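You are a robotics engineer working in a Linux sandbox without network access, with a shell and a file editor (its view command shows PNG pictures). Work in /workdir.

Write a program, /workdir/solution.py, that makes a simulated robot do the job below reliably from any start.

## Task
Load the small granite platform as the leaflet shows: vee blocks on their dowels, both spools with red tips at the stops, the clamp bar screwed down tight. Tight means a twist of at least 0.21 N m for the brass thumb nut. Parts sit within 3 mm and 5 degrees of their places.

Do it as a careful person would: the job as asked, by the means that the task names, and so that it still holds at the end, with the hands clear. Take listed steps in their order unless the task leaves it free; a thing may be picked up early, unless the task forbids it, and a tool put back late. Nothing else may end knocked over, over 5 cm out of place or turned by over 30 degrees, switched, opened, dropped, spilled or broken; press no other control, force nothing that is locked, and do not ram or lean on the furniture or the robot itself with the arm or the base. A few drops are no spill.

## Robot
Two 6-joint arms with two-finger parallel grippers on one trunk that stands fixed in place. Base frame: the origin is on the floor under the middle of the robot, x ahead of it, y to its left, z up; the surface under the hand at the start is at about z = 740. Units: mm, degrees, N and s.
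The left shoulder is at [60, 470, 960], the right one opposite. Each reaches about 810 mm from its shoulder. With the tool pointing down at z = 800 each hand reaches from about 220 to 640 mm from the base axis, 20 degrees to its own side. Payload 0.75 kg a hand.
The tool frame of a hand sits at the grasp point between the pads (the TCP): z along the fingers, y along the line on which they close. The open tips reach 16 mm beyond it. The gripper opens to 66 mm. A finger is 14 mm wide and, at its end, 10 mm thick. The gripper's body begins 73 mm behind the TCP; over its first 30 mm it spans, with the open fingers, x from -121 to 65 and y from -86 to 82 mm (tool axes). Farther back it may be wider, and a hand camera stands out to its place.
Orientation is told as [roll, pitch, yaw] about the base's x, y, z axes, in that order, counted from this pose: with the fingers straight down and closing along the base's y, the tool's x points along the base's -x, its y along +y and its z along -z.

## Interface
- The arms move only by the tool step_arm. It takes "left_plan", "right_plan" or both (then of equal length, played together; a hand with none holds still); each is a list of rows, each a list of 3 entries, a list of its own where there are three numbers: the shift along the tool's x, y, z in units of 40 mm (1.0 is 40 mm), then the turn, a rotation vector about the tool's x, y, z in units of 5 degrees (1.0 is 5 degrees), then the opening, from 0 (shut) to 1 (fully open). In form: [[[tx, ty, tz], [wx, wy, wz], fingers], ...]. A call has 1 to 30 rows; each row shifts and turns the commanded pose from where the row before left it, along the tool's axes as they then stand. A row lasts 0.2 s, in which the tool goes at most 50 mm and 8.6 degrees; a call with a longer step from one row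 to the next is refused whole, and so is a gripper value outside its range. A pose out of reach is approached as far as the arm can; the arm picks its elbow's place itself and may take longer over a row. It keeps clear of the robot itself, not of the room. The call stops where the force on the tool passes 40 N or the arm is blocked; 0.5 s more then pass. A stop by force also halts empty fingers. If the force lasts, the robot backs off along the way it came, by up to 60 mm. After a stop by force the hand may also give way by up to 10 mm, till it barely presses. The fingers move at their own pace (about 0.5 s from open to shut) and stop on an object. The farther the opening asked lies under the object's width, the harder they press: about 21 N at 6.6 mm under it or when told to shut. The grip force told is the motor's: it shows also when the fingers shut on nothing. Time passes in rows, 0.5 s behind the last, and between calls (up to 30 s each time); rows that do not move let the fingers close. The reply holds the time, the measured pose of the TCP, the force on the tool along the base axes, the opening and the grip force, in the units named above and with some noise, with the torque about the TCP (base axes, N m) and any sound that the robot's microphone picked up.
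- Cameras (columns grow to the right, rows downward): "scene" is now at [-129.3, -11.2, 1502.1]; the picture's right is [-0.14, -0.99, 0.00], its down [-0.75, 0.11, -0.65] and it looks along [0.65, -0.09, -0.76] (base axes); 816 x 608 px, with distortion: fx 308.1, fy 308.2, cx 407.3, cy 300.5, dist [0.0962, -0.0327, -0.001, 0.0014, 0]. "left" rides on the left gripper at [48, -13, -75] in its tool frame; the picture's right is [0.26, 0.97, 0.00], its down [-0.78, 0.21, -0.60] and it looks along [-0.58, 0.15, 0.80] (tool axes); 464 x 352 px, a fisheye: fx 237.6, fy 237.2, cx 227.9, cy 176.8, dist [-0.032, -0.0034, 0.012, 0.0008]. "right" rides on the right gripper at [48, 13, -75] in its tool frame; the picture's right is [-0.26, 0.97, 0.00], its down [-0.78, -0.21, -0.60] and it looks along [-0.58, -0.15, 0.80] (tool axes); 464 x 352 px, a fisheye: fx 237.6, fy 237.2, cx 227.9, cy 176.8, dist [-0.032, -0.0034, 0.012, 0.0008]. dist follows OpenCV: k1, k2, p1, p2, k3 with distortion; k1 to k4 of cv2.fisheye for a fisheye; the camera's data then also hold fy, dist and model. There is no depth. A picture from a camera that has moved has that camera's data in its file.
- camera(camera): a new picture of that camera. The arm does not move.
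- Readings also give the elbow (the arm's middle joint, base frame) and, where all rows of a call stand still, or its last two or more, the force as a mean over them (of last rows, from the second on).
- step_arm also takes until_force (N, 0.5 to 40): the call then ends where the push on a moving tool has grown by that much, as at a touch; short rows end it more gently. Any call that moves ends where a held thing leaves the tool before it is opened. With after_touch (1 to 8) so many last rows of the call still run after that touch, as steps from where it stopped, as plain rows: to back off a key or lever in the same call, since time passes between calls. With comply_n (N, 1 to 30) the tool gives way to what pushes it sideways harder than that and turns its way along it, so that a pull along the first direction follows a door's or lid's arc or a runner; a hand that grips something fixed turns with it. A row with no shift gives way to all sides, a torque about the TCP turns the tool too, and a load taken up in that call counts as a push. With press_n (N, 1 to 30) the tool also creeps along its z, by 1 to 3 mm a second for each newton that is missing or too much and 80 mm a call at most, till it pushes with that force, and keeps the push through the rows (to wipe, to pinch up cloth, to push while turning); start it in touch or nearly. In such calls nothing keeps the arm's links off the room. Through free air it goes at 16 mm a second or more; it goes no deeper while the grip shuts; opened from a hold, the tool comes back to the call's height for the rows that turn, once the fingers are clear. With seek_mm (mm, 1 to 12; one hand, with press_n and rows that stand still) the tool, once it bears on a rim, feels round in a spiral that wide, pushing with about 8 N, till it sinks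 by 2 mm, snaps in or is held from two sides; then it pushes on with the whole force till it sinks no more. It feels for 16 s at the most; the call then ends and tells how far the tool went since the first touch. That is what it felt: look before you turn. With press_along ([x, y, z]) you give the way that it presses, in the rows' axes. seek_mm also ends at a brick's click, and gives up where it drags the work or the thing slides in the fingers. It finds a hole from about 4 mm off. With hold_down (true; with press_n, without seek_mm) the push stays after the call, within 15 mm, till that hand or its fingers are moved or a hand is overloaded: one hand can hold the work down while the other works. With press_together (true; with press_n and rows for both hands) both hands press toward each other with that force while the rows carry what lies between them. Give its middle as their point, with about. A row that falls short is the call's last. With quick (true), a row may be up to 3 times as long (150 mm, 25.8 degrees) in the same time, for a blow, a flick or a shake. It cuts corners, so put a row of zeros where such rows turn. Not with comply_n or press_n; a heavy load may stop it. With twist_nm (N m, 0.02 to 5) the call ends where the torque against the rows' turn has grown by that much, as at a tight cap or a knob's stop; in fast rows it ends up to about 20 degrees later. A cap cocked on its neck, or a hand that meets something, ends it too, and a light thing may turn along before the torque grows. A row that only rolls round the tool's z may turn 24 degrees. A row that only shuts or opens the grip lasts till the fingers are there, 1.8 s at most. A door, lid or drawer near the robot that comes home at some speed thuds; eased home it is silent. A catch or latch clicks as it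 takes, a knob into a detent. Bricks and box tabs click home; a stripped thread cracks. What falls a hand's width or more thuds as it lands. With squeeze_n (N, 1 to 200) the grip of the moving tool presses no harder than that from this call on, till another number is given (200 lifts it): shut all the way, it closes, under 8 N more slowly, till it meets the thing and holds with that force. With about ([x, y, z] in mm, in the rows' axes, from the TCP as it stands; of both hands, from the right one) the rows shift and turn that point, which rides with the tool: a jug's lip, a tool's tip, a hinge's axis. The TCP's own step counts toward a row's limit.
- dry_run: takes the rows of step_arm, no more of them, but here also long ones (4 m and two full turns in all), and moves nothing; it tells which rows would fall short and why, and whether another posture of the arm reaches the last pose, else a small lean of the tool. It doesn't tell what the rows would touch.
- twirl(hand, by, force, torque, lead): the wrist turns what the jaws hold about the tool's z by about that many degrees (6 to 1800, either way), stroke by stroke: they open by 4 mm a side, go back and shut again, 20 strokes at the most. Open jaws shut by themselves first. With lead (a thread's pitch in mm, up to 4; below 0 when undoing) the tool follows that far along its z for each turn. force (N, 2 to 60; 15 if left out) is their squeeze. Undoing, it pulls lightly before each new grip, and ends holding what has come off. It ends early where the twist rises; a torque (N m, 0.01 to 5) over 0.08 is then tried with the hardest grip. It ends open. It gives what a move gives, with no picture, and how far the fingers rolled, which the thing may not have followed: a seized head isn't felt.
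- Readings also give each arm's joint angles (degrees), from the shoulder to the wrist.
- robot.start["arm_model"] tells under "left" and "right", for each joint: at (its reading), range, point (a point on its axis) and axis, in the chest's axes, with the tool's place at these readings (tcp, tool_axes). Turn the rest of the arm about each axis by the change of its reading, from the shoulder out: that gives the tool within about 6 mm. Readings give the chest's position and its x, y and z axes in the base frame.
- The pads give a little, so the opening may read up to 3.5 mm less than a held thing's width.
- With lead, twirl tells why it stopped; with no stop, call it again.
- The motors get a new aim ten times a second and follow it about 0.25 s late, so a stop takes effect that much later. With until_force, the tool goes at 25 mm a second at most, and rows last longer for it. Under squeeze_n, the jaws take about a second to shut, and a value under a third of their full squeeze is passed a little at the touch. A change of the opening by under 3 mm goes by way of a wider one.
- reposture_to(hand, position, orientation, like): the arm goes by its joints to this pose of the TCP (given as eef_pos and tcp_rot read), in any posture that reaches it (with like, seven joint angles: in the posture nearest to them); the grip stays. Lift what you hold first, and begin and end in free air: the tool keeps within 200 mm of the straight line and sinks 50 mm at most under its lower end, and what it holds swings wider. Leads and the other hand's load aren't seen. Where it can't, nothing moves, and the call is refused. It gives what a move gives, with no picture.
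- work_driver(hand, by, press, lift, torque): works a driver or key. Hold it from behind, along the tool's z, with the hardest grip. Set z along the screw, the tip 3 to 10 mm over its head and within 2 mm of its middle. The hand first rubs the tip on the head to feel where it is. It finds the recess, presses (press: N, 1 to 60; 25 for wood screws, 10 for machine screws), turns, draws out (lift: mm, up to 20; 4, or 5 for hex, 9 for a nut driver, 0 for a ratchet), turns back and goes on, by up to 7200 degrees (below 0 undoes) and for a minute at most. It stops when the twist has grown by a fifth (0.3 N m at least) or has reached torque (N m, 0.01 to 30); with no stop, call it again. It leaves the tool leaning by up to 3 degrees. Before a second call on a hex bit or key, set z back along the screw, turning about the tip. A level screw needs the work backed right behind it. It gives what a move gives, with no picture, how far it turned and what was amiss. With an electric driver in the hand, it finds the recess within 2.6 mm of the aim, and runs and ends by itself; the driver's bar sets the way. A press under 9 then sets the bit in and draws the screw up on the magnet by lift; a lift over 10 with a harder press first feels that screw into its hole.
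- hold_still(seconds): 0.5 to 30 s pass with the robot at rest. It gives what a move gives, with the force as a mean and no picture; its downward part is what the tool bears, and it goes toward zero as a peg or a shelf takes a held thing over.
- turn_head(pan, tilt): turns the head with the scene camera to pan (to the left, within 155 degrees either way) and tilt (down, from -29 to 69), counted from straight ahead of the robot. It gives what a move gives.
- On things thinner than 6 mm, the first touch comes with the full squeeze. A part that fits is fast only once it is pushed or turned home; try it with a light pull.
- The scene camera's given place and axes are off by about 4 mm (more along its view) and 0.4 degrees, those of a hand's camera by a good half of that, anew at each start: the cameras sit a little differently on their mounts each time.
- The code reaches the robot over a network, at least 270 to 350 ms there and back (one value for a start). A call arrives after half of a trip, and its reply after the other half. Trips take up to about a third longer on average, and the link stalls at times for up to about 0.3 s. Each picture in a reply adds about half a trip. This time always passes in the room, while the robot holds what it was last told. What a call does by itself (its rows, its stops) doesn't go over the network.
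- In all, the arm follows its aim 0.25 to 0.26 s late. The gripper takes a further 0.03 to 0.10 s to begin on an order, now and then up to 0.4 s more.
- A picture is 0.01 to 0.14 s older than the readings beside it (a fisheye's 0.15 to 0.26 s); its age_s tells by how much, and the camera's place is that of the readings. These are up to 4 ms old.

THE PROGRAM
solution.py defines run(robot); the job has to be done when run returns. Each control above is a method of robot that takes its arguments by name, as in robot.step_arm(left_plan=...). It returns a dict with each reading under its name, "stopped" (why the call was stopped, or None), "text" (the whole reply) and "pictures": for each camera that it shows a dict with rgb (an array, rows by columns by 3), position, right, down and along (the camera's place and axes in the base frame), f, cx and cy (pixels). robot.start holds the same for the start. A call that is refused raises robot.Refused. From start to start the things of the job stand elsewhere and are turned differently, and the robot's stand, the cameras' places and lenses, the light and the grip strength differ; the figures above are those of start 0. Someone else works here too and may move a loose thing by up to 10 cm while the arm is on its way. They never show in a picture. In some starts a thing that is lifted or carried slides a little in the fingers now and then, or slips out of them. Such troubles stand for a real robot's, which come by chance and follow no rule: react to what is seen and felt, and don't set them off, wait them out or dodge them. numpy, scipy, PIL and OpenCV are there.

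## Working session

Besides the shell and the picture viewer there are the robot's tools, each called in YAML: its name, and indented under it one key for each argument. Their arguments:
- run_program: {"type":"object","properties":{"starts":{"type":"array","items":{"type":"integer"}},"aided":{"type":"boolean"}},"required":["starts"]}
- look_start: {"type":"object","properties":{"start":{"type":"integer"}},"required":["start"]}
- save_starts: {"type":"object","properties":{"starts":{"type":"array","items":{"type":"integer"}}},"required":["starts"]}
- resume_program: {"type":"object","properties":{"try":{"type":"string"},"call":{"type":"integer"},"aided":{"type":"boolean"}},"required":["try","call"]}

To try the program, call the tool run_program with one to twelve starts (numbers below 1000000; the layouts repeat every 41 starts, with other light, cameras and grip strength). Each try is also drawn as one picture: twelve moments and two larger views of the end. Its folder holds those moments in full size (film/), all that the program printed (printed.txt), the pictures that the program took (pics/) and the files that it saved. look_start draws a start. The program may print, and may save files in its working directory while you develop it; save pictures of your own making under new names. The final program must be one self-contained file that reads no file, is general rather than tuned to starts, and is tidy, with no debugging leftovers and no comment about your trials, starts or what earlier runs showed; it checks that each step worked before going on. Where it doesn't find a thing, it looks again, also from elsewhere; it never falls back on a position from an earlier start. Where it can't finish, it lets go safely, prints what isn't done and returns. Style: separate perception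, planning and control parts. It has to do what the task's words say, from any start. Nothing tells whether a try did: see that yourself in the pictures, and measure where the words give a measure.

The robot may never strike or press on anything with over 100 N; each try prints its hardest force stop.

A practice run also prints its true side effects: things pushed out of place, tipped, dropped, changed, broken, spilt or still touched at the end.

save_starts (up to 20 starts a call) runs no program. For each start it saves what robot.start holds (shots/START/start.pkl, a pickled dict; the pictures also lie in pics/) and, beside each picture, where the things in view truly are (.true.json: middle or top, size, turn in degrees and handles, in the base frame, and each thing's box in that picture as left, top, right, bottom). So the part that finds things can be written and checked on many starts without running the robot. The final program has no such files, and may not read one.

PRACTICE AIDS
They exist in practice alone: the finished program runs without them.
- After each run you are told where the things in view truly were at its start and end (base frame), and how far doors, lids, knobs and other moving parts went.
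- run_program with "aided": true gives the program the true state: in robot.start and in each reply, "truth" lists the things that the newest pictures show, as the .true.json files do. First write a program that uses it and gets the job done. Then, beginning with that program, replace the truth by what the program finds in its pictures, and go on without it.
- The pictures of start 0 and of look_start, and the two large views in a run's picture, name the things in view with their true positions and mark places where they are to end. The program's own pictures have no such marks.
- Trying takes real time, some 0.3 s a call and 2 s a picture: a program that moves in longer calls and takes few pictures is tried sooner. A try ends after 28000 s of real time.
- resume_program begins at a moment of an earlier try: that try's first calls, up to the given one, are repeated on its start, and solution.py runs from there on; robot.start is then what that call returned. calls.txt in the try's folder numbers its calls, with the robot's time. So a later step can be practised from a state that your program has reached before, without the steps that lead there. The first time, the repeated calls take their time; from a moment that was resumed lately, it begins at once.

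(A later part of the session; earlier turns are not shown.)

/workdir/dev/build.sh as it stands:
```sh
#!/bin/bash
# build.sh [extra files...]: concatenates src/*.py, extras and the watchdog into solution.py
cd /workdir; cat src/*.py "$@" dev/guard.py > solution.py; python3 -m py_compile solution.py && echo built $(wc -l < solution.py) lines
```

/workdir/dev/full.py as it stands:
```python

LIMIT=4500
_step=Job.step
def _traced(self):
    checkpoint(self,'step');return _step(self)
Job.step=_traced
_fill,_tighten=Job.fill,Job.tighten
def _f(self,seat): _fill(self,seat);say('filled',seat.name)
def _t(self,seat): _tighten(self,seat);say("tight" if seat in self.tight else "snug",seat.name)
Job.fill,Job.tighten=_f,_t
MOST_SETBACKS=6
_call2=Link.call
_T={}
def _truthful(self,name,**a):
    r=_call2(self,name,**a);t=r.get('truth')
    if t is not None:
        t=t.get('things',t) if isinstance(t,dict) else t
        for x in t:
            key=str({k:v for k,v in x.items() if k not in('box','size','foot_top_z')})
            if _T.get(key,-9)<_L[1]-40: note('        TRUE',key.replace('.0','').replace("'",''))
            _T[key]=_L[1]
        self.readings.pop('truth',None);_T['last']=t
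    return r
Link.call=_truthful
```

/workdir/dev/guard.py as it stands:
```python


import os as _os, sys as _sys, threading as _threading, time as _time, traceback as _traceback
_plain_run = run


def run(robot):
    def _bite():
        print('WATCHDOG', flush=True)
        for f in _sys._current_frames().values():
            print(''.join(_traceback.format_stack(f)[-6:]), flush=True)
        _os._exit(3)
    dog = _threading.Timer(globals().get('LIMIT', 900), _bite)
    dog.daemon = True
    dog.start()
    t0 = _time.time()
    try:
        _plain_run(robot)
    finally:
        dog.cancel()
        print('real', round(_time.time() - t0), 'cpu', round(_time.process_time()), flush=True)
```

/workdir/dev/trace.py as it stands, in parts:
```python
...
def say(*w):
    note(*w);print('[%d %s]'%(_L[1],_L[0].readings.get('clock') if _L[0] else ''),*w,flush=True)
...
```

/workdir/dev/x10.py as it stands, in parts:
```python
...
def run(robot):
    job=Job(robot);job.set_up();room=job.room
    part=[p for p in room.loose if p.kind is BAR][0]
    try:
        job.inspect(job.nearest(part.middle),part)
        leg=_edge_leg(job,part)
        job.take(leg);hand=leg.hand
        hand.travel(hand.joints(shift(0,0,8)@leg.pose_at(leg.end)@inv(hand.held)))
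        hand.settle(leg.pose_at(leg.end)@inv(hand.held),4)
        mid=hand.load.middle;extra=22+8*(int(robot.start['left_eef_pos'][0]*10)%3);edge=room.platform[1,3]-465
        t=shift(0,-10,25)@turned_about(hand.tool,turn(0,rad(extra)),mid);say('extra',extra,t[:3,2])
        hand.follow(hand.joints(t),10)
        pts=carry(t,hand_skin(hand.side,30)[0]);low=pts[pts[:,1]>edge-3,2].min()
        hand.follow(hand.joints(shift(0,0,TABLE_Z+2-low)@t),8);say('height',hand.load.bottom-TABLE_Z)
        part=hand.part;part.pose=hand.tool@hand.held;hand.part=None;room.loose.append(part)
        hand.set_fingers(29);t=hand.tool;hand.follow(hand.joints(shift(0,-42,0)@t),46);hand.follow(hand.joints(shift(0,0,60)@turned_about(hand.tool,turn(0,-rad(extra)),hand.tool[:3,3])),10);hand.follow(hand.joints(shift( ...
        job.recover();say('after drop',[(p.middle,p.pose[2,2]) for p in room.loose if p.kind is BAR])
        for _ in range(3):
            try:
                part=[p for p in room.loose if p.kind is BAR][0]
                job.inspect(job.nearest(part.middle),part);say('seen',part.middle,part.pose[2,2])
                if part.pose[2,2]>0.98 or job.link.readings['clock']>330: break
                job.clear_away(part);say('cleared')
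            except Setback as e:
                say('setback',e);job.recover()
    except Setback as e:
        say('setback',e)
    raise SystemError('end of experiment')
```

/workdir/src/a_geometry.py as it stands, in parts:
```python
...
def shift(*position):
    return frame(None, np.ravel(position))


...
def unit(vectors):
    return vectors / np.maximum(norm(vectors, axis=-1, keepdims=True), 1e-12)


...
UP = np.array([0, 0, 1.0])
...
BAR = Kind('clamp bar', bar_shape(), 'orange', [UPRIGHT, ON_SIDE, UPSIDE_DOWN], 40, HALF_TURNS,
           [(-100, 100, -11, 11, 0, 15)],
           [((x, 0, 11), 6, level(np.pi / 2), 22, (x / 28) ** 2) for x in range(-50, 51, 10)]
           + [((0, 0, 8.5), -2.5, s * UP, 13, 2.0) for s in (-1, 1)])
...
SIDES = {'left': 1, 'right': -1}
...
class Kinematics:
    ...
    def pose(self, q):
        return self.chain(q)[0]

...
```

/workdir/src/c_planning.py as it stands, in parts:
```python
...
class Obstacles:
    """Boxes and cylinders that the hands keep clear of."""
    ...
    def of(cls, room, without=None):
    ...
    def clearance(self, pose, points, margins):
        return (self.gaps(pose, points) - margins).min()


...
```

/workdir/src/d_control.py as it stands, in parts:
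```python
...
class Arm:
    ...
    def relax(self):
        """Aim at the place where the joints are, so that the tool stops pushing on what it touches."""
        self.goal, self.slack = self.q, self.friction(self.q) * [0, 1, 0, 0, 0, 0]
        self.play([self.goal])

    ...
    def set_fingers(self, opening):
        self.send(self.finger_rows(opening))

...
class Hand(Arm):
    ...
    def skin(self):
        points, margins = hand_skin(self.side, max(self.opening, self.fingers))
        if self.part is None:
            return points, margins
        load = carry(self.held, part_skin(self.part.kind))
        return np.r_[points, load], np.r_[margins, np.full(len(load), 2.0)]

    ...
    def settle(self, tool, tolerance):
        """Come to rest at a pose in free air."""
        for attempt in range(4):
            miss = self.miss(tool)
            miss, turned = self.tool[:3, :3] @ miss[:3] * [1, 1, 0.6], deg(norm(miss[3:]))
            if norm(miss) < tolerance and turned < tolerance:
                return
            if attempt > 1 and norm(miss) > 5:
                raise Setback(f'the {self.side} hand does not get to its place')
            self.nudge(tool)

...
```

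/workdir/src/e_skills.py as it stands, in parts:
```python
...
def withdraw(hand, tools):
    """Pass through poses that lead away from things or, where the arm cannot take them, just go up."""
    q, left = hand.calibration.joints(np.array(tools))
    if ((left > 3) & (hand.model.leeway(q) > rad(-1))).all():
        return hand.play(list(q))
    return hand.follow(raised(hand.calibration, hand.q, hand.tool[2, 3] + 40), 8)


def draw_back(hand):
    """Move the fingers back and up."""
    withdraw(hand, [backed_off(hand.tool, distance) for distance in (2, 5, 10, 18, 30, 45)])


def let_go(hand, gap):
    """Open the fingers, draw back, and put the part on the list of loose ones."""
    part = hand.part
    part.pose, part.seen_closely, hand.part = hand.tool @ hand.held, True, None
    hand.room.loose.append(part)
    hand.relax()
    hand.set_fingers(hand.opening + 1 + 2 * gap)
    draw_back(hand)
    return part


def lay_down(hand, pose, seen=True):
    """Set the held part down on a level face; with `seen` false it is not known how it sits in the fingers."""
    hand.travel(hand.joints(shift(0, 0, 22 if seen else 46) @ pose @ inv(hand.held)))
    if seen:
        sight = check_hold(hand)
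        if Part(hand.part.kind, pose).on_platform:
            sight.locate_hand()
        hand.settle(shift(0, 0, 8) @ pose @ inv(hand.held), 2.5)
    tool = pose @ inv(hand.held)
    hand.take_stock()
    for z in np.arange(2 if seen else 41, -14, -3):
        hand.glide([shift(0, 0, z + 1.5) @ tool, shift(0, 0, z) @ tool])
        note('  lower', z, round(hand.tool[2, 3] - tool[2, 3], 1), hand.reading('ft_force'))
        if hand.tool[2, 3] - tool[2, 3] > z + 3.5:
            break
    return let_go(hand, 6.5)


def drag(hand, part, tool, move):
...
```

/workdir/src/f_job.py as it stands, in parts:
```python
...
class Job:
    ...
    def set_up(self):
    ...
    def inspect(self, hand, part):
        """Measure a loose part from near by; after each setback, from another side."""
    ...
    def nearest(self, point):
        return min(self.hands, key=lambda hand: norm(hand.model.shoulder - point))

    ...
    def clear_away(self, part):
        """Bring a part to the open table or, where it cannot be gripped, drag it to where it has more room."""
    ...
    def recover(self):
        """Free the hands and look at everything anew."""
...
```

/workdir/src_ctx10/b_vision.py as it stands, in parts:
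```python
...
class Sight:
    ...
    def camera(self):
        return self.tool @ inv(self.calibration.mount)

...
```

```bash
cd /workdir; for r in 51 54; do echo == $r; awk '/after drop/{f=1} f' runs/033_start$r/log.txt | grep -v "stock\|TRUE" | cut -c1-190 | grep -v "step_arm.*o 6[56]" | head -95; done
```

```text
== 51
[40 95.0] after drop [(array([ 326. , -330.7,  750.8]), np.float64(6.123233995736766e-17))]
[42 98.7]   found clamp bar 1.0 136 [ 320.8 -331.   750.8] [ 322.6 -330.6  750.5] [ -0.    1.   -0.  750.6]
[42 98.7] seen [ 322.6 -330.6  750.9] -0.00838904351602435
[42 98.7] leg clamp bar right 12 0 None 6.7
[44 113.2]       . step_arm right 1 [ 323.3 -325.   814. ] F [-2.8 -0.8  2.5] T [ 0.8 -1.5  0.4] o 20.8 0.2  
[45 113.2] pick clamp bar 20 share 1.0 117 [ 3.4 -0.1 -2.3 -2.3 -0.2 -0. ]
[46 115.7]       . step_arm right 4 [ 328.7 -321.4  786.8] F [-4.2 -2.   1.2] T [-0.5  0.1  0.1] o 20.8 0.1  
[47 116.7]       . step_arm right 1 [ 327.9 -324.4  787.1] F [ 4.9  2.9 -3.7] T [-0.1 -0.7 -0.1] o 20.8 0.0  
[48 116.7] pick clamp bar 0 share 1.0 135 [ 2.7 -0.9 -1.4 -2.5 -1.   0.1]
[49 118.8]       . step_arm right 3 [ 330.5 -325.2  765.7] F [-4.3 -3.   2.3] T [-0.9  1.4 -0.3] o 20.8 0.1  
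[50 120.5]       . step_arm right 3 [ 331.6 -323.9  765.4] F [-5.1 -4.1  3.4] T [ 0.5 -1.7  0.2] o 11.2 32.9  
[50 120.5] gripped 11.2 of 13 32.9
[51 121.9]       . step_arm right 3 [ 332.4 -323.   781.1] F [ 0.9  0.5 -5.9] T [ 0.9 -1.8 -0.2] o 11.2 32.8  
[52 121.9]   held 11.2  moved [ 0.3 -1.  -2.6 -0.4  1.2  0.1] F [ 0.9  0.5 -5.9]
[53 124.3]       . step_arm right 4 [ 331.  -324.1  851.6] F [-0.7  0.3 -5.2] T [ 0.5 -1.3  0. ] o 11.2 33.1  
[54 127.6]       . step_arm right 12 [ 459.  -189.1  784.1] F [-5.3 -2.7  2.9] T [1.1 0.8 1.3] o 11.2 32.7  
[55 127.6]   held 11.2  moved [ 0.1  0.   0.1 -0.   0.  -0.1] F [-5.3 -2.7  2.9]
[56 129.5]       . step_arm right 2 [ 460.6 -188.7  772.6] F [-5.1 -1.8  2. ] T [-1.8 -0.4 -0.7] o 11.2 32.3  
[57 130.8]       . step_arm right 2 [ 459.8 -186.9  767.4] F [-5.6 -1.9  2.3] T [-1.8 -0.6 -0.8] o 11.2 32.9  
[57 130.8]   lower 2 2.2 [-5.6 -1.9  2.3]
[58 132.1]       . step_arm right 2 [ 459.7 -186.6  764.8] F [-5.4 -2.2  2.8] T [-1.1 -0.6 -0.1] o 11.2 33.2  
[58 132.1]   lower -1 -0.4 [-5.4 -2.2  2.8]
[59 133.3]       . step_arm right 2 [ 459.8 -186.3  763.5] F [-7.6 -5.1  7.2] T [-2.5  0.  -0.2] o 11.2 32.5  
[59 133.3]   lower -4 -1.7 [-7.6 -5.1  7.2]
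[60 134.6]       . step_arm right 2 [ 460.  -186.3  763.3] F [-11.3  -7.9  12.4] T [-3.4  1.1 -0.3] o 11.2 32.6  
[60 134.6]   lower -7 -1.9 [-11.3  -7.9  12.4]
[61 135.6]       . step_arm right 1 [ 460.  -186.3  763.4] F [-3.9 -2.9  6.2] T [-2.2  0.  -0.8] o 11.2 33.2  
[62 136.9]       . step_arm right 1 [ 460.8 -182.5  768.3] F [-3.   0.1  7.2] T [-0.2  0.6 -0.6] o 24.8 0.1  
[63 138.9]       . step_arm right 6 [ 456.4 -203.5  809.6] F [ 6.5  2.7 -4.7] T [-0.1 -0.2 -0.7] o 25.3 0.1  
[63 138.9] cleared
[65 143.6]   found clamp bar 0.92 89 [ 454.9 -170.4  750.8] [ 459.6 -180.1  778.2] [  0.3   1.    0.  778. ]
[65 143.6] seen [ 459.6 -180.1  779.9] 0.03679473561570361
[65 143.6] leg clamp bar right 11 0 None 6.8
[68 161.8]       . step_arm right 1 [ 467.9 -180.3  843.2] F [-9.7 -5.8  0.2] T [ 1.2 -1.2 -0.3] o 21.1 0.1  
[69 161.8] pick clamp bar 20 share 0.49 41 [ 0.2  1.3  0.6 -0.5  0.1 -0.1]
[69 161.8] setback the clamp bar is not where it was
[70 168.0]       . step_arm right 23 [ 290.1 -428.2 1010. ] F [5.8 2.  2.6] T [ 0.3  1.3 -0.1] o 21.1 0.1  
[71 168.0] survey [('vee block', [377.0, 423.0, 755.0], 1), ('vee block', [416.0, 301.0, 755.0], 1), ('vee block', [334.0, 272.0, 755.0], 1), ('spool', [361.0, 56.0, 803.0], 1), ('spool', [3
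[73 173.1]   found clamp bar 0.93 86 [ 458.8 -172.8  750.8] [ 456.9 -171.1  750.3] [ -0.    1.    0.  750.2]
[73 173.1] seen [ 456.9 -171.1  750.9] 0.00826361006230109
[73 173.1] leg clamp bar right 12 0 None 6.7
[75 187.3]       . step_arm right 1 [ 461.4 -163.8  814.4] F [-4.3 -2.8  0.4] T [ 0.6 -1.6 -0.1] o 20.8 0.0  
[76 187.3] pick clamp bar 20 share 1.0 134 [ 3.2 -2.5 -3.1 -3.   0.7  0.1]
[77 189.5]       . step_arm right 4 [ 461.5 -167.3  785.7] F [-7.6 -6.   1.5] T [ 1.3 -1.3 -0.2] o 20.8 0.2  
[78 189.5] pick clamp bar 0 share 1.0 135 [ 2.4 -1.1 -1.2 -2.5  0.1  0.1]
[79 191.6]       . step_arm right 3 [ 463.6 -168.3  765.6] F [-7.1 -6.   2.6] T [ 0.1  0.5 -0.6] o 20.8 0.0  
[80 192.7]       . step_arm right 1 [ 465.6 -166.4  764.3] F [-7.7 -6.4  1.3] T [ 0.9 -1.   0.1] o 20.8 0.2  
[81 194.7]       . step_arm right 3 [ 465.8 -166.3  764.6] F [-7.2 -7.1  2.4] T [ 1.  -2.3 -0.2] o 11.4 33.2  
[81 194.7] gripped 11.4 of 13 33.2
[82 196.1]       . step_arm right 3 [ 466.7 -164.8  779.9] F [ 5.7  5.1 -6.1] T [ 0.8 -1.9  0.1] o 11.4 32.6  
[83 196.1]   held 11.4  moved [ 0.4 -1.1 -3.8 -0.6  1.3  0.3] F [ 5.7  5.1 -6.1]
[84 198.6]       . step_arm right 4 [ 465.8 -165.9  849. ] F [ 0.3  0.6 -5.9] T [ 0.8 -1.8  0.4] o 11.4 33.1  
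[85 201.8]       . step_arm right 12 [ 509.5 -235.3  849.2] F [ 8.6  2.1 -6.2] T [0.2 1.  0.9] o 11.4 33.4  
[86 203.6]       . step_arm right 4 [ 510.2 -234.7  786. ] F [-7.  -1.5  2.5] T [0.5 0.8 1.4] o 11.4 32.6  
[87 203.6]   held 11.4  moved [ 0.4  0.   0.2 -0.  -0.1 -0.1] F [-7.  -1.5  2.5]
[88 205.4]       . step_arm right 2 [ 511.1 -234.8  771.9] F [-6.5 -1.3  0.9] T [0.6 0.8 1.7] o 11.4 32.6  
[89 206.7]       . step_arm right 2 [ 511.3 -234.9  766.2] F [-5.7 -0.9  2.3] T [0.3 1.  0.9] o 11.4 33.0  
[89 206.7]   lower 2 2.1 [-5.7 -0.9  2.3]
[90 207.8]       . step_arm right 2 [ 511.1 -234.9  763.9] F [-5.1 -2.2  1.2] T [0.4 0.6 1.6] o 11.4 33.4  
[90 207.8]   lower -1 -0.2 [-5.1 -2.2  1.2]
[91 209.1]       . step_arm right 2 [ 511.3 -234.8  762.9] F [-9.4 -4.5  7.3] T [-1.4  1.1  0.7] o 11.4 33.5  
[91 209.1]   lower -4 -1.2 [-9.4 -4.5  7.3]
[92 210.3]       . step_arm right 2 [ 511.5 -234.7  762.8] F [-12.9  -6.   11.5] T [-3.2  1.1 -0.4] o 11.4 33.1  
[92 210.3]   lower -7 -1.3 [-12.9  -6.   11.5]
[93 211.3]       . step_arm right 1 [ 511.4 -234.8  763. ] F [ 0.  -2.   4.2] T [-2.  -0.6  0.1] o 11.4 33.4  
[94 212.6]       . step_arm right 1 [ 511.8 -231.   767.9] F [-4.8  1.9  8.2] T [-0.3  0.  -1. ] o 24.4 0.1  
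[95 214.7]       . step_arm right 6 [ 509.3 -252.9  809.5] F [ 7.8  2.  -5.1] T [-0.3 -0.6 -0.9] o 25.4 0.1  
[95 214.7] cleared
== 54
[40 93.1] after drop [(array([ 360.9, -449.5,  750.8]), np.float64(6.123233995736766e-17))]
[42 96.8]   found clamp bar 1.0 141 [ 356.4 -443.8  750.8] [ 361.9 -450.2  748.4] [ -0.    1.   -0.1 748.8]
[42 96.8] seen [ 361.9 -450.2  751.3] -0.05348761270913557
[42 96.8] leg clamp bar right 12 0 None 6.6
[44 110.1]       . step_arm right 1 [ 367.2 -445.5  813.6] F [-5.9 -1.6  2.1] T [ 0.   0.9 -0.1] o 21.2 0.2  
[45 110.1] pick clamp bar 20 share 1.0 95 [ 3.1 -0.4 -4.  -2.5 -0.5  0.1]
[46 112.3]       . step_arm right 4 [ 370.8 -445.5  786.7] F [ 2.9 -0.4  3. ] T [-0.3  1.8 -0.8] o 21.2 0.1  
[47 112.3] pick clamp bar 0 share 0.99 125 [ 3.5 -1.2 -1.6 -3.  -0.4  0.1]
[48 114.4]       . step_arm right 4 [ 373.5 -446.1  763.8] F [-5.7 -1.1  3.2] T [-0.3  1.4 -0.5] o 21.2 0.0  
[49 116.0]       . step_arm right 3 [ 374.4 -446.4  763.2] F [-4.  -1.9  4.4] T [-0.5  3.7 -1. ] o 11.5 24.0  
[49 116.0] gripped 11.5 of 13 24.0
[50 117.5]       . step_arm right 3 [ 375.3 -446.4  778.4] F [ 0.8 -0.6 -7.1] T [ 0.1 -1.6  0.7] o 11.5 23.7  
[51 117.5]   held 11.5  moved [ 0.  -1.2 -6.1 -0.8  1.9  0.1] F [ 0.8 -0.6 -7.1]
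[52 120.0]       . step_arm right 5 [ 374.  -447.6  851.6] F [-2.6 -1.5 -6.5] T [ 0.  -1.3  0. ] o 11.5 24.0  
[53 126.8]       . step_arm right 30 [ 456.1 -305.5  851.3] F [-7.2 -6.4  0.8] T [1.8 0.  0.5] o 11.5 24.0  
[54 128.1]       . step_arm right 2 [ 457.6 -293.2  852.6] F [-7.  -6.6  0.5] T [2.  0.1 0.4] o 11.5 24.1  
[55 129.8]       . step_arm right 4 [ 457.8 -291.9  787.2] F [-6.9 -5.9  1.7] T [-1.4  1.1 -1.1] o 11.5 24.4  
[56 129.8]   held 11.5  moved [ 0.4  0.1  0.1 -0.1 -0.2 -0.1] F [-6.9 -5.9  1.7]
[57 131.6]       . step_arm right 2 [ 458.1 -291.4  772.6] F [-6.6 -7.4  2.1] T [-1.2  0.8 -1.4] o 11.5 24.0  
[58 132.8]       . step_arm right 2 [ 459. -291.  767.] F [-8.1 -6.2  3.8] T [-0.6  0.8 -0.7] o 11.5 24.5  
[58 132.8]   lower 2 1.9 [-8.1 -6.2  3.8]
[59 134.0]       . step_arm right 2 [ 459.3 -290.9  766.8] F [-11.1  -6.8   8.8] T [0.8 1.2 0.1] o 11.4 24.2  
[59 134.0]   lower -1 1.7 [-11.1  -6.8   8.8]
[60 135.2]       . step_arm right 2 [ 459.4 -290.9  766.6] F [-14.   -7.6  13.9] T [1.5 1.5 0.4] o 11.4 23.9  
[60 135.2]   lower -4 1.5 [-14.   -7.6  13.9]
[61 136.2]       . step_arm right 1 [ 459.2 -290.8  766.9] F [-7.8 -5.2  4.6] T [ 2.1 -0.1  0.6] o 11.4 24.1  
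[62 137.5]       . step_arm right 1 [ 460.  -293.9  771.1] F [-5.9 -2.2 13.9] T [1.7 0.8 0.4] o 22.3 0.0  
[63 139.5]       . step_arm right 6 [ 455.9 -271.6  811.7] F [-1.3 -1.6 -5.5] T [ 1.2 -0.6  1.1] o 25.3 0.2  
[63 139.5] cleared
[66 150.1]   found clamp bar 1.0 143 [ 469.9 -311.3  750.8] [ 466.8 -315.6  751.3] [  0.    1.    0.2 749.8]
[66 150.1] seen [ 466.8 -315.6  753.9] 0.19929470565559868
[66 150.1] leg clamp bar right 11 0 None 6.7
[68 162.3]       . step_arm right 1 [ 472.9 -303.9  816.5] F [-7.7 -4.   0. ] T [ 1.5 -0.9  0.3] o 20.8 0.2  
[69 162.3] pick clamp bar 20 share 1.0 63 [-0.4  2.1 -0.7  3.8  1.6 -0. ]
[70 164.4]       . step_arm right 4 [ 471.9 -309.   791. ] F [2.2 2.  3. ] T [-1.2  1.  -0.2] o 20.8 0.0  
[71 164.4] pick clamp bar 0 share 0.94 68 [ 0.8  0.  -0.  -0.7  0.6 -0.3]
[72 166.5]       . step_arm right 3 [ 472.  -310.2  770.3] F [-7.7 -4.8  2.5] T [-0.1  0.8 -0.3] o 20.8 0.2  
[73 167.5]       . step_arm right 1 [ 473.  -309.   770.6] F [-7.6 -3.7  1.8] T [ 0.5 -0.8  0.4] o 20.8 0.1  
[74 169.1]       . step_arm right 3 [ 473.3 -308.8  770.3] F [-7.1 -4.3  1.1] T [ 1.5 -2.1  0.3] o 11.3 23.6  
[74 169.1] gripped 11.3 of 13 23.6
[75 170.6]       . step_arm right 3 [ 474.2 -308.6  785.2] F [ 0.5  0.5 -6.2] T [ 0.6 -1.   0.4] o 11.3 24.0  
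[76 170.6]   held 11.3  moved [-0.4  0.4 -0.2 -0.  -1.  -0.2] F [ 0.5  0.5 -6.2]
[77 172.9]       . step_arm right 4 [ 474.  -308.9  849.2] F [-1.4 -0.4 -5.9] T [ 0.5 -1.6  0.5] o 11.3 24.1  
[78 179.1]       . step_arm right 27 [ 455.1 -269.2  842.6] F [-9.8 -1.4  0. ] T [-1.2 -1.3 -0.5] o 11.3 23.8  
[79 180.8]       . step_arm right 4 [ 454.  -267.6  780.8] F [-8.1 -1.5  1.3] T [0.2 0.7 1.7] o 11.3 23.9  
[80 180.8]   held 11.3  moved [-0.  -0.  -0.  -0.  -0.1  0. ] F [-8.1 -1.5  1.3]
[81 182.6]       . step_arm right 2 [ 455.1 -267.4  766.3] F [-8.1 -2.3  2.3] T [-0.4  1.7  1.5] o 11.3 24.6  
[82 183.8]       . step_arm right 2 [ 456.9 -266.   761. ] F [ 1.3 -0.1  0.4] T [0.3 1.2 1.2] o 11.3 24.2  
[82 183.8]   lower 2 2.5 [ 1.3 -0.1  0.4]
[83 185.0]       . step_arm right 2 [ 456.5 -266.   760.1] F [-7.2 -3.9  5.5] T [-1.2  2.2  1.3] o 11.3 24.3  
[83 185.0]   lower -1 1.6 [-7.2 -3.9  5.5]
[84 186.3]       . step_arm right 2 [ 456.7 -265.8  759.6] F [-6.3 -3.1  8.5] T [-0.8  2.7  1. ] o 11.3 24.0  
[84 186.3]   lower -4 1.1 [-6.3 -3.1  8.5]
[85 187.3]       . step_arm right 1 [ 456.7 -265.7  759.6] F [-4.4 -2.1  5. ] T [-1.5  0.1  0. ] o 11.3 24.1  
[86 188.5]       . step_arm right 1 [ 456.6 -264.4  762.4] F [-4.4 -1.2  8.4] T [-1.3  0.  -0.7] o 23.8 0.0  
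[87 190.5]       . step_arm right 6 [ 469.2 -284.4  803. ] F [-2.9  0.4 -3. ] T [-0.4 -1.4 -1.1] o 25.6 0.1  
[87 190.5] cleared
[90 201.4]   found clamp bar 0.97 158 [ 461.6 -262.3  747.5] [ 461.9 -263.5  745.1] [  0.   -0.    1.  737.6]
[90 201.4] seen [ 461.9 -263.5  747.9] 0.9998243735813427
```

```bash
cd /workdir; ls runs/033_start51/*.jpg runs/033_start54/*.jpg | tr '\n' ' '; python3 - <<'E'
import glob,cv2,numpy as np
ims=[]
for r in (51,54):
    fs=[f for f in sorted(glob.glob(f'/workdir/runs/033_start{r}/c0*.jpg')) if int(f.split('/')[-1][1:5])>44 and 'scene' not in f]
    for f in fs[:12]:
        im=cv2.imread(f)[::-1,::-1].copy();cv2.putText(im,f'{r} '+f.split('/')[-1][:5],(5,18),0,.6,(0,255,255),1);ims.append(cv2.resize(im,None,fx=.7,fy=.7))
    while len(ims)%6: ims.append(ims[-1]*0)
cv2.imwrite('/workdir/pics/m.png',np.vstack([np.hstack(ims[k:k+6]) for k in range(0,len(ims),6)]))
E
```

```text
runs/033_start51/c0002_left.jpg runs/033_start51/c0004_right.jpg runs/033_start51/c0005_scene.jpg runs/033_start51/c0007_left.jpg runs/033_start51/c0009_left.jpg runs/033_start51/c0011_left.jpg runs/033_start51/c0014_right.jpg runs/033_start51/c0016_right.jpg runs/033_start51/c0018_right.jpg runs/033_start51/c0020_right.jpg runs/033_start51/c0023_right.jpg runs/033_start51/c0025_right.jpg runs/033_start51/c0029_right.jpg runs/033_start51/c0040_scene.jpg runs/033_start51/c0042_right.jpg runs/033_start51/c0045_right.jpg runs/033_start51/c0048_right.jpg runs/033_start51/c0052_right.jpg runs/033_start51/c0055_right.jpg runs/033_start51/c0065_right.jpg runs/033_start51/c0069_right.jpg runs/033_start51/c0071_scene.jpg runs/033_start51/c0073_right.jpg runs/033_start51/c0076_right.jpg runs/033_start51/c0078_right.jpg runs/033_start51/c0083_right.jpg runs/033_start51/c0087_right.jpg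 runs/033_start54/c0002_left.jpg runs/033_start54/c0004_right.jpg runs/033_start54/c0005_scene.jpg runs/033_start54/c0007_left.jpg runs/033_start54/c0009_left.jpg runs/033_start54/c0011_left.jpg runs/033_start54/c0014_right.jpg runs/033_start54/c0016_right.jpg runs/033_start54/c0018_right.jpg runs/033_start54/c0020_right.jpg runs/033_start54/c0023_right.jpg runs/033_start54/c0026_right.jpg runs/033_start54/c0030_right.jpg runs/033_start54/c0040_scene.jpg runs/033_start54/c0042_right.jpg runs/033_start54/c0045_right.jpg runs/033_start54/c0047_right.jpg runs/033_start54/c0051_right.jpg runs/033_start54/c0056_right.jpg runs/033_start54/c0066_right.jpg runs/033_start54/c0069_right.jpg runs/033_start54/c0071_right.jpg runs/033_start54/c0076_right.jpg runs/033_start54/c0080_right.jpg runs/033_start54/c0090_right.jpg 
```

View /workdir/pics/m.png

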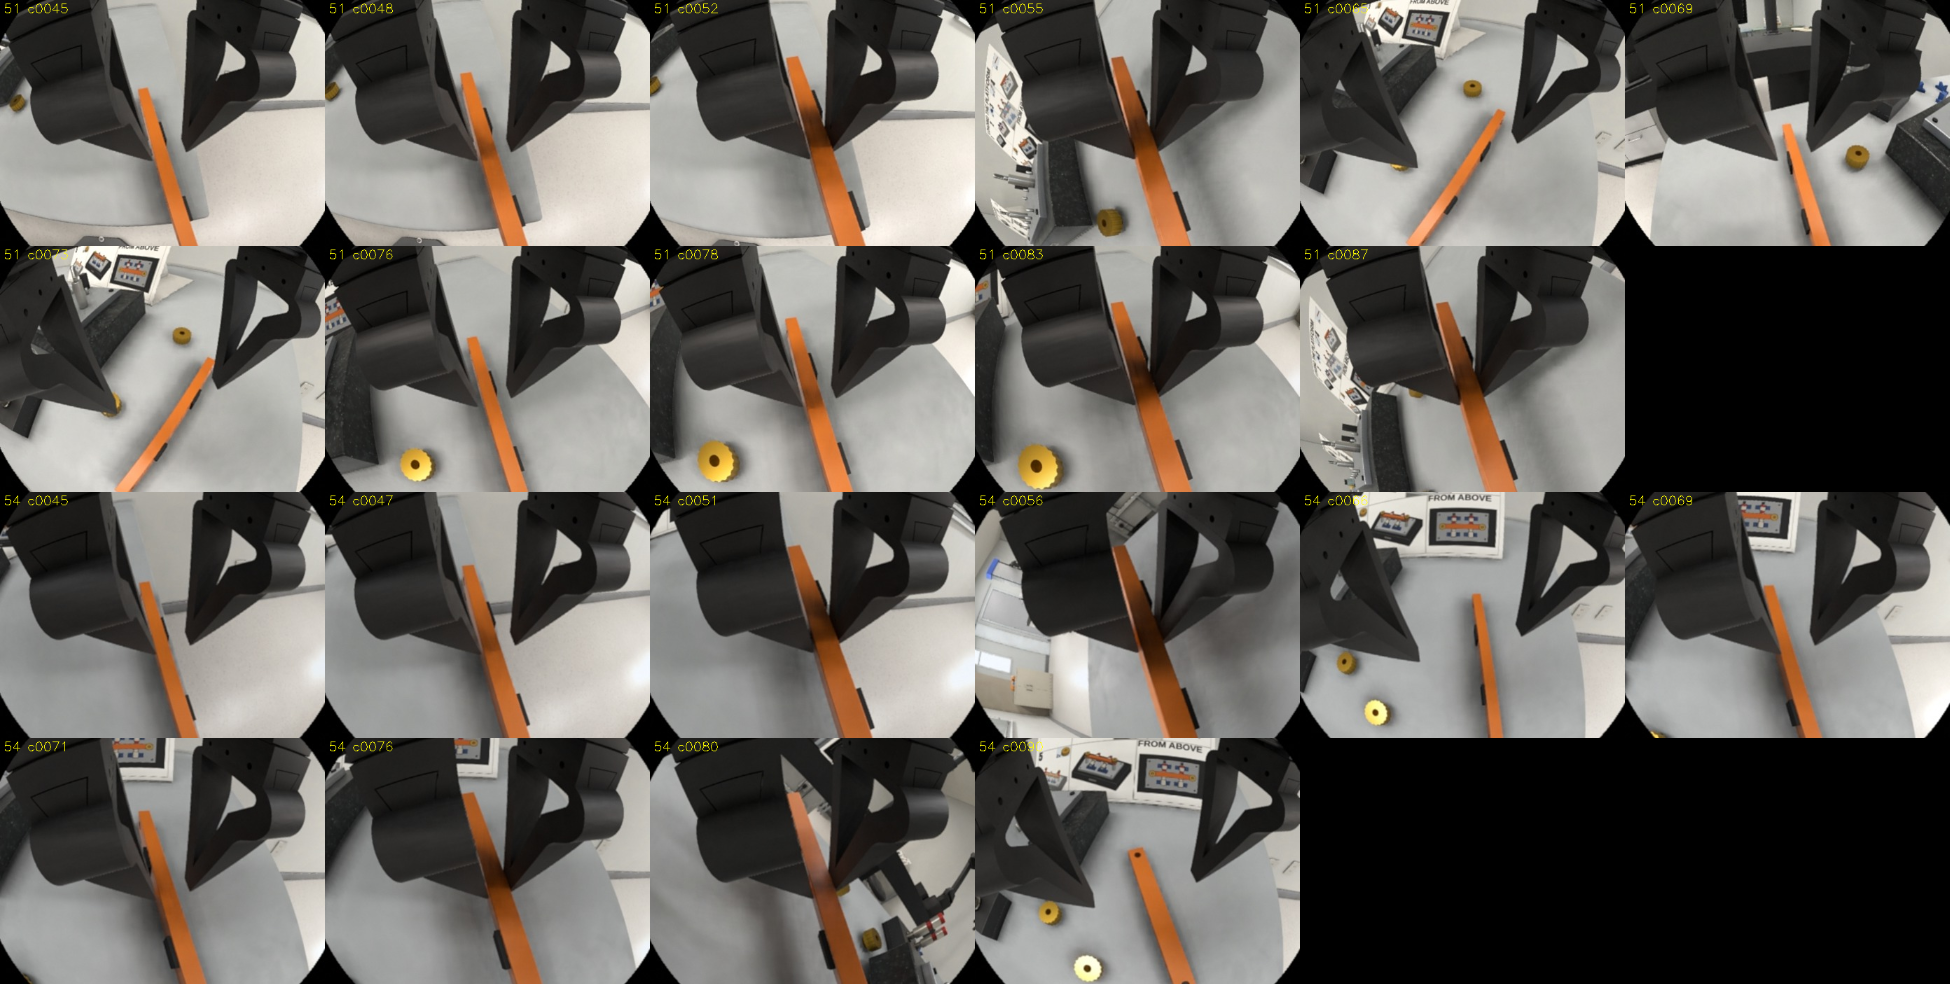

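```bash
cd /workdir; python3 - <<'E'
import sys; sys.path.insert(0,'dev'); from ed import *
cut(S,"def let_go(hand, gap):","def lay_down(",'''def release(hand, gap):
    """Open the fingers and put the part on the list of loose ones."""
    part = hand.part
    part.pose, part.seen_closely, hand.part = hand.tool @ hand.held, True, None
    hand.room.loose.append(part)
    hand.relax()
    hand.set_fingers(hand.opening + 1 + 2 * gap)
    return part


def let_go(hand, gap):
    part = release(hand, gap)
    draw_back(hand)
    return part


def let_topple(hand):
    """Let go of a leaning part; the lower finger slides out flatly, so as not to lift it back onto its side."""
    part = release(hand, 3.5)
    part.seen_closely = False
    obstacles, tool, back = Obstacles.of(hand.room, without=part), hand.tool, -unit(hand.tool[:3, 2] * [1, 1, 0])
    for slope in (0.1, 0.45, 0.85):
        way = [shift((back + slope * UP) * distance) @ tool for distance in (2, 5, 9, 14, 19, 24, 24)]
        if obstacles.clearance(way[-1], *hand.skin()) >= min(obstacles.clearance(tool, *hand.skin()), 0):
            break
    withdraw(hand, way)
    draw_back(hand)
    return part


''')
sub(S,"""            break
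    return let_go(hand, 6.5)
""","""            break
    topples = seen and hand.part.kind is BAR and 0.5 < pose[2, 2] < 0.98 and hand.opening < 16
    return let_topple(hand) if topples else let_go(hand, 6.5)
""")
s=open('dev/x10.py').read().replace("extra=22+8*(int(robot.start['left_eef_pos'][0]*10)%3)","extra=30+8*(int(robot.start['left_eef_pos'][0]*10)%2)").replace(">330",">185").replace("range(3):","range(4):")
open('dev/x10.py','w').write(s)
E
dev/build.sh dev/trace.py dev/full.py dev/x10.py
```

```text
built 2712 lines
```

run_program:
  starts: [51,54,92,95,133,136,50]
  aided: true

```text
start 51: the program crashed; ended at 62 s after 23 calls; force stops 0; side effects: none; picture: runs/034_start51/film.png
truly, at the start (base frame, mm): blue vee block middle [332.0, 280.0, 755.0], turned 42.0 degrees; blue vee block middle [415.0, 309.0, 755.0], turned 88.0 degrees; blue vee block middle [375.0, 432.0, 755.0], turned -12.0 degrees; blue vee block middle [473.0, 316.0, 755.0], turned -54.0 degrees; red-tipped spool middle [341.0, 127.0, 803.0], turned -75.0 degrees; red-tipped spool middle [358.0, 59.0, 803.0], turned -75.0 degrees; orange clamp bar middle [337.0, -136.0, 747.0], turned -66.0 degrees; brass thumb nut middle [444.0, -84.0, 748.0], turned 175.0 degrees; brass thumb nut middle [592.0, -127.0, 748.0], turned -23.0 degrees; twin spool pallet middle [350.0, 93.0, 757.0], turned -75.0 degrees
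truly, at the end (base frame, mm): blue vee block middle [332.0, 280.0, 755.0], turned 42.0 degrees; blue vee block middle [415.0, 309.0, 755.0], turned 88.0 degrees; blue vee block middle [375.0, 432.0, 755.0], turned -12.0 degrees; blue vee block middle [473.0, 316.0, 755.0], turned -54.0 degrees; red-tipped spool middle [341.0, 127.0, 803.0], turned -75.0 degrees; red-tipped spool middle [358.0, 59.0, 803.0], turned -75.0 degrees; orange clamp bar middle [415.0, -175.0, 747.0], turned -67.0 degrees; brass thumb nut middle [444.0, -84.0, 748.0], turned 175.0 degrees; brass thumb nut middle [592.0, -127.0, 748.0], turned -23.0 degrees; twin spool pallet middle [350.0, 93.0, 757.0], turned -75.0 degrees
[23 61.5] setback the clamp bar is not where it was
real 91 cpu 16
Traceback (most recent call last):
  File "solution.py", line 2709, in run
    _plain_run(robot)
    ~~~~~~~~~~^^^^^^^
  File "solution.py", line 2691, in run
    raise SystemError('end of experiment')
SystemError: end of experiment

start 54: the program crashed; ended at 94 s after 40 calls; force stops 0; side effects: pf bar on the floor; picture: runs/034_start54/film.png
truly, at the start (base frame, mm): blue vee block middle [399.0, 402.0, 755.0], turned -42.0 degrees; blue vee block middle [331.0, 227.0, 755.0], turned -9.0 degrees; blue vee block middle [593.0, 192.0, 755.0], turned 104.0 degrees; blue vee block middle [494.0, 235.0, 755.0], turned 46.0 degrees; red-tipped spool middle [379.0, 64.0, 803.0], turned -88.0 degrees; red-tipped spool middle [382.0, -6.0, 803.0], turned -88.0 degrees; orange clamp bar middle [471.0, -288.0, 747.0], turned -104.0 degrees; brass thumb nut middle [428.0, -130.0, 748.0], turned -40.0 degrees; brass thumb nut middle [382.0, -202.0, 748.0], turned 174.0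 degrees; twin spool pallet middle [381.0, 29.0, 757.0], turned -88.0 degrees
truly, at the end (base frame, mm): blue vee block middle [399.0, 402.0, 755.0], turned -42.0 degrees; blue vee block middle [331.0, 227.0, 755.0], turned -9.0 degrees; blue vee block middle [593.0, 192.0, 755.0], turned 104.0 degrees; blue vee block middle [494.0, 235.0, 755.0], turned 46.0 degrees; red-tipped spool middle [379.0, 64.0, 803.0], turned -88.0 degrees; red-tipped spool middle [382.0, -6.0, 803.0], turned -88.0 degrees; orange clamp bar middle [372.0, -571.0, 7.0], turned 177.0 degrees; brass thumb nut middle [428.0, -130.0, 748.0], turned -40.0 degrees; brass thumb nut middle [382.0, -202.0, 748.0], turned 174.0 degrees
[32 76.3] extra 30 [0.  1.  0.2]
[34 82.2] height 31.22194294176461
[40 93.0] after drop []
real 128 cpu 17
Traceback (most recent call last):
  File "solution.py", line 2709, in run
    _plain_run(robot)
    ~~~~~~~~~~^^^^^^^
  File "solution.py", line 2683, in run
    part=[p for p in room.loose if p.kind is BAR][0]
         ~~~~~~~~~~~~~~~~~~~~~~~~~~~~~~~~~~~~~~~~^^^
IndexError: list index out of range

start 92: the program crashed; ended at 105 s after 45 calls; force stops 0; side effects: none; picture: runs/034_start92/film.png
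truly, at the start (base frame, mm): blue vee block middle [332.0, 280.0, 755.0], turned 42.0 degrees; blue vee block middle [415.0, 309.0, 755.0], turned 88.0 degrees; blue vee block middle [375.0, 432.0, 755.0], turned -12.0 degrees; blue vee block middle [473.0, 316.0, 755.0], turned -54.0 degrees; red-tipped spool middle [341.0, 127.0, 803.0], turned -75.0 degrees; red-tipped spool middle [358.0, 59.0, 803.0], turned -75.0 degrees; orange clamp bar middle [337.0, -136.0, 747.0], turned -66.0 degrees; brass thumb nut middle [444.0, -84.0, 748.0], turned 175.0 degrees; brass thumb nut middle [592.0, -127.0, 748.0], turned -23.0 degrees; twin spool pallet middle [350.0, 93.0, 757.0], turned -75.0 degrees
truly, at the end (base frame, mm): blue vee block middle [332.0, 280.0, 755.0], turned 42.0 degrees; blue vee block middle [415.0, 309.0, 755.0], turned 88.0 degrees; blue vee block middle [375.0, 432.0, 755.0], turned -12.0 degrees; blue vee block middle [473.0, 316.0, 755.0], turned -54.0 degrees; red-tipped spool middle [341.0, 127.0, 803.0], turned -75.0 degrees; red-tipped spool middle [358.0, 59.0, 803.0], turned -75.0 degrees; orange clamp bar middle [329.0, -257.0, 747.0], turned 171.0 degrees; brass thumb nut middle [444.0, -84.0, 748.0], turned 175.0 degrees; brass thumb nut middle [592.0, -127.0, 748.0], turned -23.0 degrees; twin spool pallet middle [350.0, 93.0, 757.0], turned -75.0 degrees
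[35 82.6] extra 30 [0.  1.  0.2]
[37 88.6] height 30.789192373523747
[43 99.7] after drop [(array([ 326.8, -252.2,  747.5]), np.float64(1.0))]
[45 104.2] seen [ 327.7 -250.5  747.6] 0.9999908529602818
real 133 cpu 22
Traceback (most recent call last):
  File "solution.py", line 2709, in run
    _plain_run(robot)
    ~~~~~~~~~~^^^^^^^
  File "solution.py", line 2691, in run
    raise SystemError('end of experiment')
SystemError: end of experiment

start 95: the program crashed; ended at 99 s after 44 calls; force stops 0; side effects: none; picture: runs/034_start95/film.png
truly, at the start (base frame, mm): blue vee block middle [399.0, 402.0, 755.0], turned -42.0 degrees; blue vee block middle [331.0, 227.0, 755.0], turned -9.0 degrees; blue vee block middle [593.0, 192.0, 755.0], turned 104.0 degrees; blue vee block middle [494.0, 235.0, 755.0], turned 46.0 degrees; red-tipped spool middle [379.0, 64.0, 803.0], turned -88.0 degrees; red-tipped spool middle [382.0, -6.0, 803.0], turned -88.0 degrees; orange clamp bar middle [471.0, -288.0, 747.0], turned -104.0 degrees; brass thumb nut middle [428.0, -130.0, 748.0], turned -40.0 degrees; brass thumb nut middle [382.0, -202.0, 748.0], turned 174.0 degrees; twin spool pallet middle [381.0, 29.0, 757.0], turned -88.0 degrees
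truly, at the end (base frame, mm): blue vee block middle [399.0, 402.0, 755.0], turned -42.0 degrees; blue vee block middle [331.0, 227.0, 755.0], turned -9.0 degrees; blue vee block middle [593.0, 192.0, 755.0], turned 104.0 degrees; blue vee block middle [494.0, 235.0, 755.0], turned 46.0 degrees; red-tipped spool middle [379.0, 64.0, 803.0], turned -88.0 degrees; red-tipped spool middle [382.0, -6.0, 803.0], turned -88.0 degrees; orange clamp bar middle [316.0, -380.0, 747.0], turned -167.0 degrees; brass thumb nut middle [428.0, -130.0, 748.0], turned -40.0 degrees; brass thumb nut middle [382.0, -202.0, 748.0], turned 174.0 degrees; twin spool pallet middle [381.0, 29.0, 757.0], turned -88.0 degrees; new element middle [425.0, 780.0, 771.0], turned -90.0 degrees
[34 77.0] extra 38 [-0.   1.   0.3]
[36 83.2] height 44.19175261753128
[42 94.5] after drop [(array([ 327.7, -375.8,  747.5]), np.float64(1.0))]
[44 98.1] seen [ 327.6 -379.5  747.7] 0.9999377106607129
real 133 cpu 21
Traceback (most recent call last):
  File "solution.py", line 2709, in run
    _plain_run(robot)
    ~~~~~~~~~~^^^^^^^
  File "solution.py", line 2691, in run
    raise SystemError('end of experiment')
SystemError: end of experiment

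start 133: the program crashed; ended at 104 s after 43 calls; force stops 0; side effects: none; picture: runs/034_start133/film.png
truly, at the start (base frame, mm): blue vee block middle [332.0, 280.0, 755.0], turned 42.0 degrees; blue vee block middle [415.0, 309.0, 755.0], turned 88.0 degrees; blue vee block middle [375.0, 432.0, 755.0], turned -12.0 degrees; blue vee block middle [473.0, 316.0, 755.0], turned -54.0 degrees; red-tipped spool middle [341.0, 127.0, 803.0], turned -75.0 degrees; red-tipped spool middle [358.0, 59.0, 803.0], turned -75.0 degrees; orange clamp bar middle [337.0, -136.0, 747.0], turned -66.0 degrees; brass thumb nut middle [444.0, -84.0, 748.0], turned 175.0 degrees; brass thumb nut middle [592.0, -127.0, 748.0], turned -23.0 degrees; twin spool pallet middle [350.0, 93.0, 757.0], turned -75.0 degrees
truly, at the end (base frame, mm): blue vee block middle [332.0, 280.0, 755.0], turned 42.0 degrees; blue vee block middle [415.0, 309.0, 755.0], turned 88.0 degrees; blue vee block middle [375.0, 432.0, 755.0], turned -12.0 degrees; blue vee block middle [473.0, 316.0, 755.0], turned -54.0 degrees; red-tipped spool middle [341.0, 127.0, 803.0], turned -75.0 degrees; red-tipped spool middle [358.0, 59.0, 803.0], turned -75.0 degrees; orange clamp bar middle [363.0, -343.0, 747.0], turned -179.0 degrees; brass thumb nut middle [444.0, -84.0, 748.0], turned 175.0 degrees; brass thumb nut middle [592.0, -127.0, 748.0], turned -23.0 degrees; twin spool pallet middle [350.0, 93.0, 757.0], turned -75.0 degrees
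[33 81.4] extra 30 [-0.   1.   0.2]
[35 87.6] height 27.448289293926905
[41 99.0] after drop [(array([ 359. , -346.2,  747.5]), np.float64(1.0))]
[43 102.9] seen [ 359.1 -344.3  748.3] 0.9999980028664416
real 140 cpu 22
Traceback (most recent call last):
  File "solution.py", line 2709, in run
    _plain_run(robot)
    ~~~~~~~~~~^^^^^^^
  File "solution.py", line 2691, in run
    raise SystemError('end of experiment')
SystemError: end of experiment

start 136: the program crashed; ended at 102 s after 43 calls; force stops 0; side effects: none; picture: runs/034_start136/film.png
truly, at the start (base frame, mm): blue vee block middle [399.0, 402.0, 755.0], turned -42.0 degrees; blue vee block middle [331.0, 227.0, 755.0], turned -9.0 degrees; blue vee block middle [593.0, 192.0, 755.0], turned 104.0 degrees; blue vee block middle [494.0, 235.0, 755.0], turned 46.0 degrees; red-tipped spool middle [379.0, 64.0, 803.0], turned -88.0 degrees; red-tipped spool middle [382.0, -6.0, 803.0], turned -88.0 degrees; orange clamp bar middle [471.0, -288.0, 747.0], turned -104.0 degrees; brass thumb nut middle [428.0, -130.0, 748.0], turned -40.0 degrees; brass thumb nut middle [382.0, -202.0, 748.0], turned 174.0 degrees; twin spool pallet middle [381.0, 29.0, 757.0], turned -88.0 degrees
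truly, at the end (base frame, mm): blue vee block middle [399.0, 402.0, 755.0], turned -42.0 degrees; blue vee block middle [331.0, 227.0, 755.0], turned -9.0 degrees; blue vee block middle [593.0, 192.0, 755.0], turned 104.0 degrees; blue vee block middle [494.0, 235.0, 755.0], turned 46.0 degrees; red-tipped spool middle [379.0, 64.0, 803.0], turned -88.0 degrees; red-tipped spool middle [382.0, -6.0, 803.0], turned -88.0 degrees; orange clamp bar middle [358.0, -414.0, 747.0], turned -174.0 degrees; brass thumb nut middle [428.0, -130.0, 748.0], turned -40.0 degrees; brass thumb nut middle [382.0, -202.0, 748.0], turned 174.0 degrees; twin spool pallet middle [381.0, 29.0, 757.0], turned -88.0 degrees; new element middle [425.0, 780.0, 771.0], turned -90.0 degrees
[33 80.4] extra 30 [0.  1.  0.2]
[35 86.3] height 30.388873154725616
[41 97.4] after drop [(array([ 355. , -409.9,  747.5]), np.float64(1.0))]
[43 101.4] seen [ 359.6 -416.7  747.7] 0.9999245773548996
real 143 cpu 22
Traceback (most recent call last):
  File "solution.py", line 2709, in run
    _plain_run(robot)
    ~~~~~~~~~~^^^^^^^
  File "solution.py", line 2691, in run
    raise SystemError('end of experiment')
SystemError: end of experiment

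start 50: the program crashed; ended at 92 s after 40 calls; force stops 0; side effects: pf bar on the floor; picture: runs/034_start50/film.png
truly, at the start (base frame, mm): blue vee block middle [493.0, 352.0, 755.0], turned 73.0 degrees; blue vee block middle [398.0, 241.0, 755.0], turned 46.0 degrees; blue vee block middle [444.0, 477.0, 755.0], turned 137.0 degrees; blue vee block middle [614.0, 312.0, 755.0], turned 86.0 degrees; red-tipped spool middle [398.0, 151.0, 803.0], turned -76.0 degrees; red-tipped spool middle [415.0, 83.0, 803.0], turned -76.0 degrees; orange clamp bar middle [465.0, -287.0, 747.0], turned -102.0 degrees; brass thumb nut middle [435.0, -38.0, 748.0], turned 43.0 degrees; brass thumb nut middle [618.0, -330.0, 748.0], turned 118.0 degrees; twin spool pallet middle [406.0, 117.0, 757.0], turned -76.0 degrees
truly, at the end (base frame, mm): blue vee block middle [493.0, 352.0, 755.0], turned 73.0 degrees; blue vee block middle [398.0, 241.0, 755.0], turned 46.0 degrees; blue vee block middle [444.0, 477.0, 755.0], turned 137.0 degrees; blue vee block middle [614.0, 312.0, 755.0], turned 86.0 degrees; red-tipped spool middle [398.0, 151.0, 803.0], turned -76.0 degrees; red-tipped spool middle [415.0, 83.0, 803.0], turned -76.0 degrees; orange clamp bar middle [327.0, 8.0, 7.0], turned 45.0 degrees; brass thumb nut middle [435.0, -38.0, 748.0], turned 43.0 degrees; brass thumb nut middle [618.0, -330.0, 748.0], turned 118.0 degrees; twin spool pallet middle [406.0, 117.0, 757.0], turned -76.0 degrees
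[32 71.2] extra 38 [-0.   0.9  0.3]
[34 77.3] height 42.11533384706411
[40 91.1] after drop []
real 117 cpu 15
Traceback (most recent call last):
  File "solution.py", line 2709, in run
    _plain_run(robot)
    ~~~~~~~~~~^^^^^^^
  File "solution.py", line 2683, in run
    part=[p for p in room.loose if p.kind is BAR][0]
         ~~~~~~~~~~~~~~~~~~~~~~~~~~~~~~~~~~~~~~~~^^^
IndexError: list index out of range
```

```bash
cd /workdir; cat > dev/x11.py <<'E'

LIMIT=260
def run(robot):
    pics={s:robot.camera(camera=s)['pictures'][s] for s in SIDES}
    robot.start['pictures']=pics
    job=Job(robot);job.upset.add(BAR);job.hands=job.hands
    job.set_up();room=job.room;t0=job.link.readings['clock']
    for _ in range(3):
        try:
            part=[p for p in room.loose if p.kind is BAR][0]
            job.inspect(job.nearest(part.middle),part);say('seen',part.middle,part.pose[2,2])
            if part.pose[2,2]>0.98 or job.link.readings['clock']>t0+80: break
            job.clear_away(part);say('cleared')
        except Setback as e:
            say('setback',e);job.recover()
    raise SystemError('end of experiment')
E
dev/build.sh dev/trace.py dev/full.py dev/x11.py
```

```text
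built 2687 lines
```

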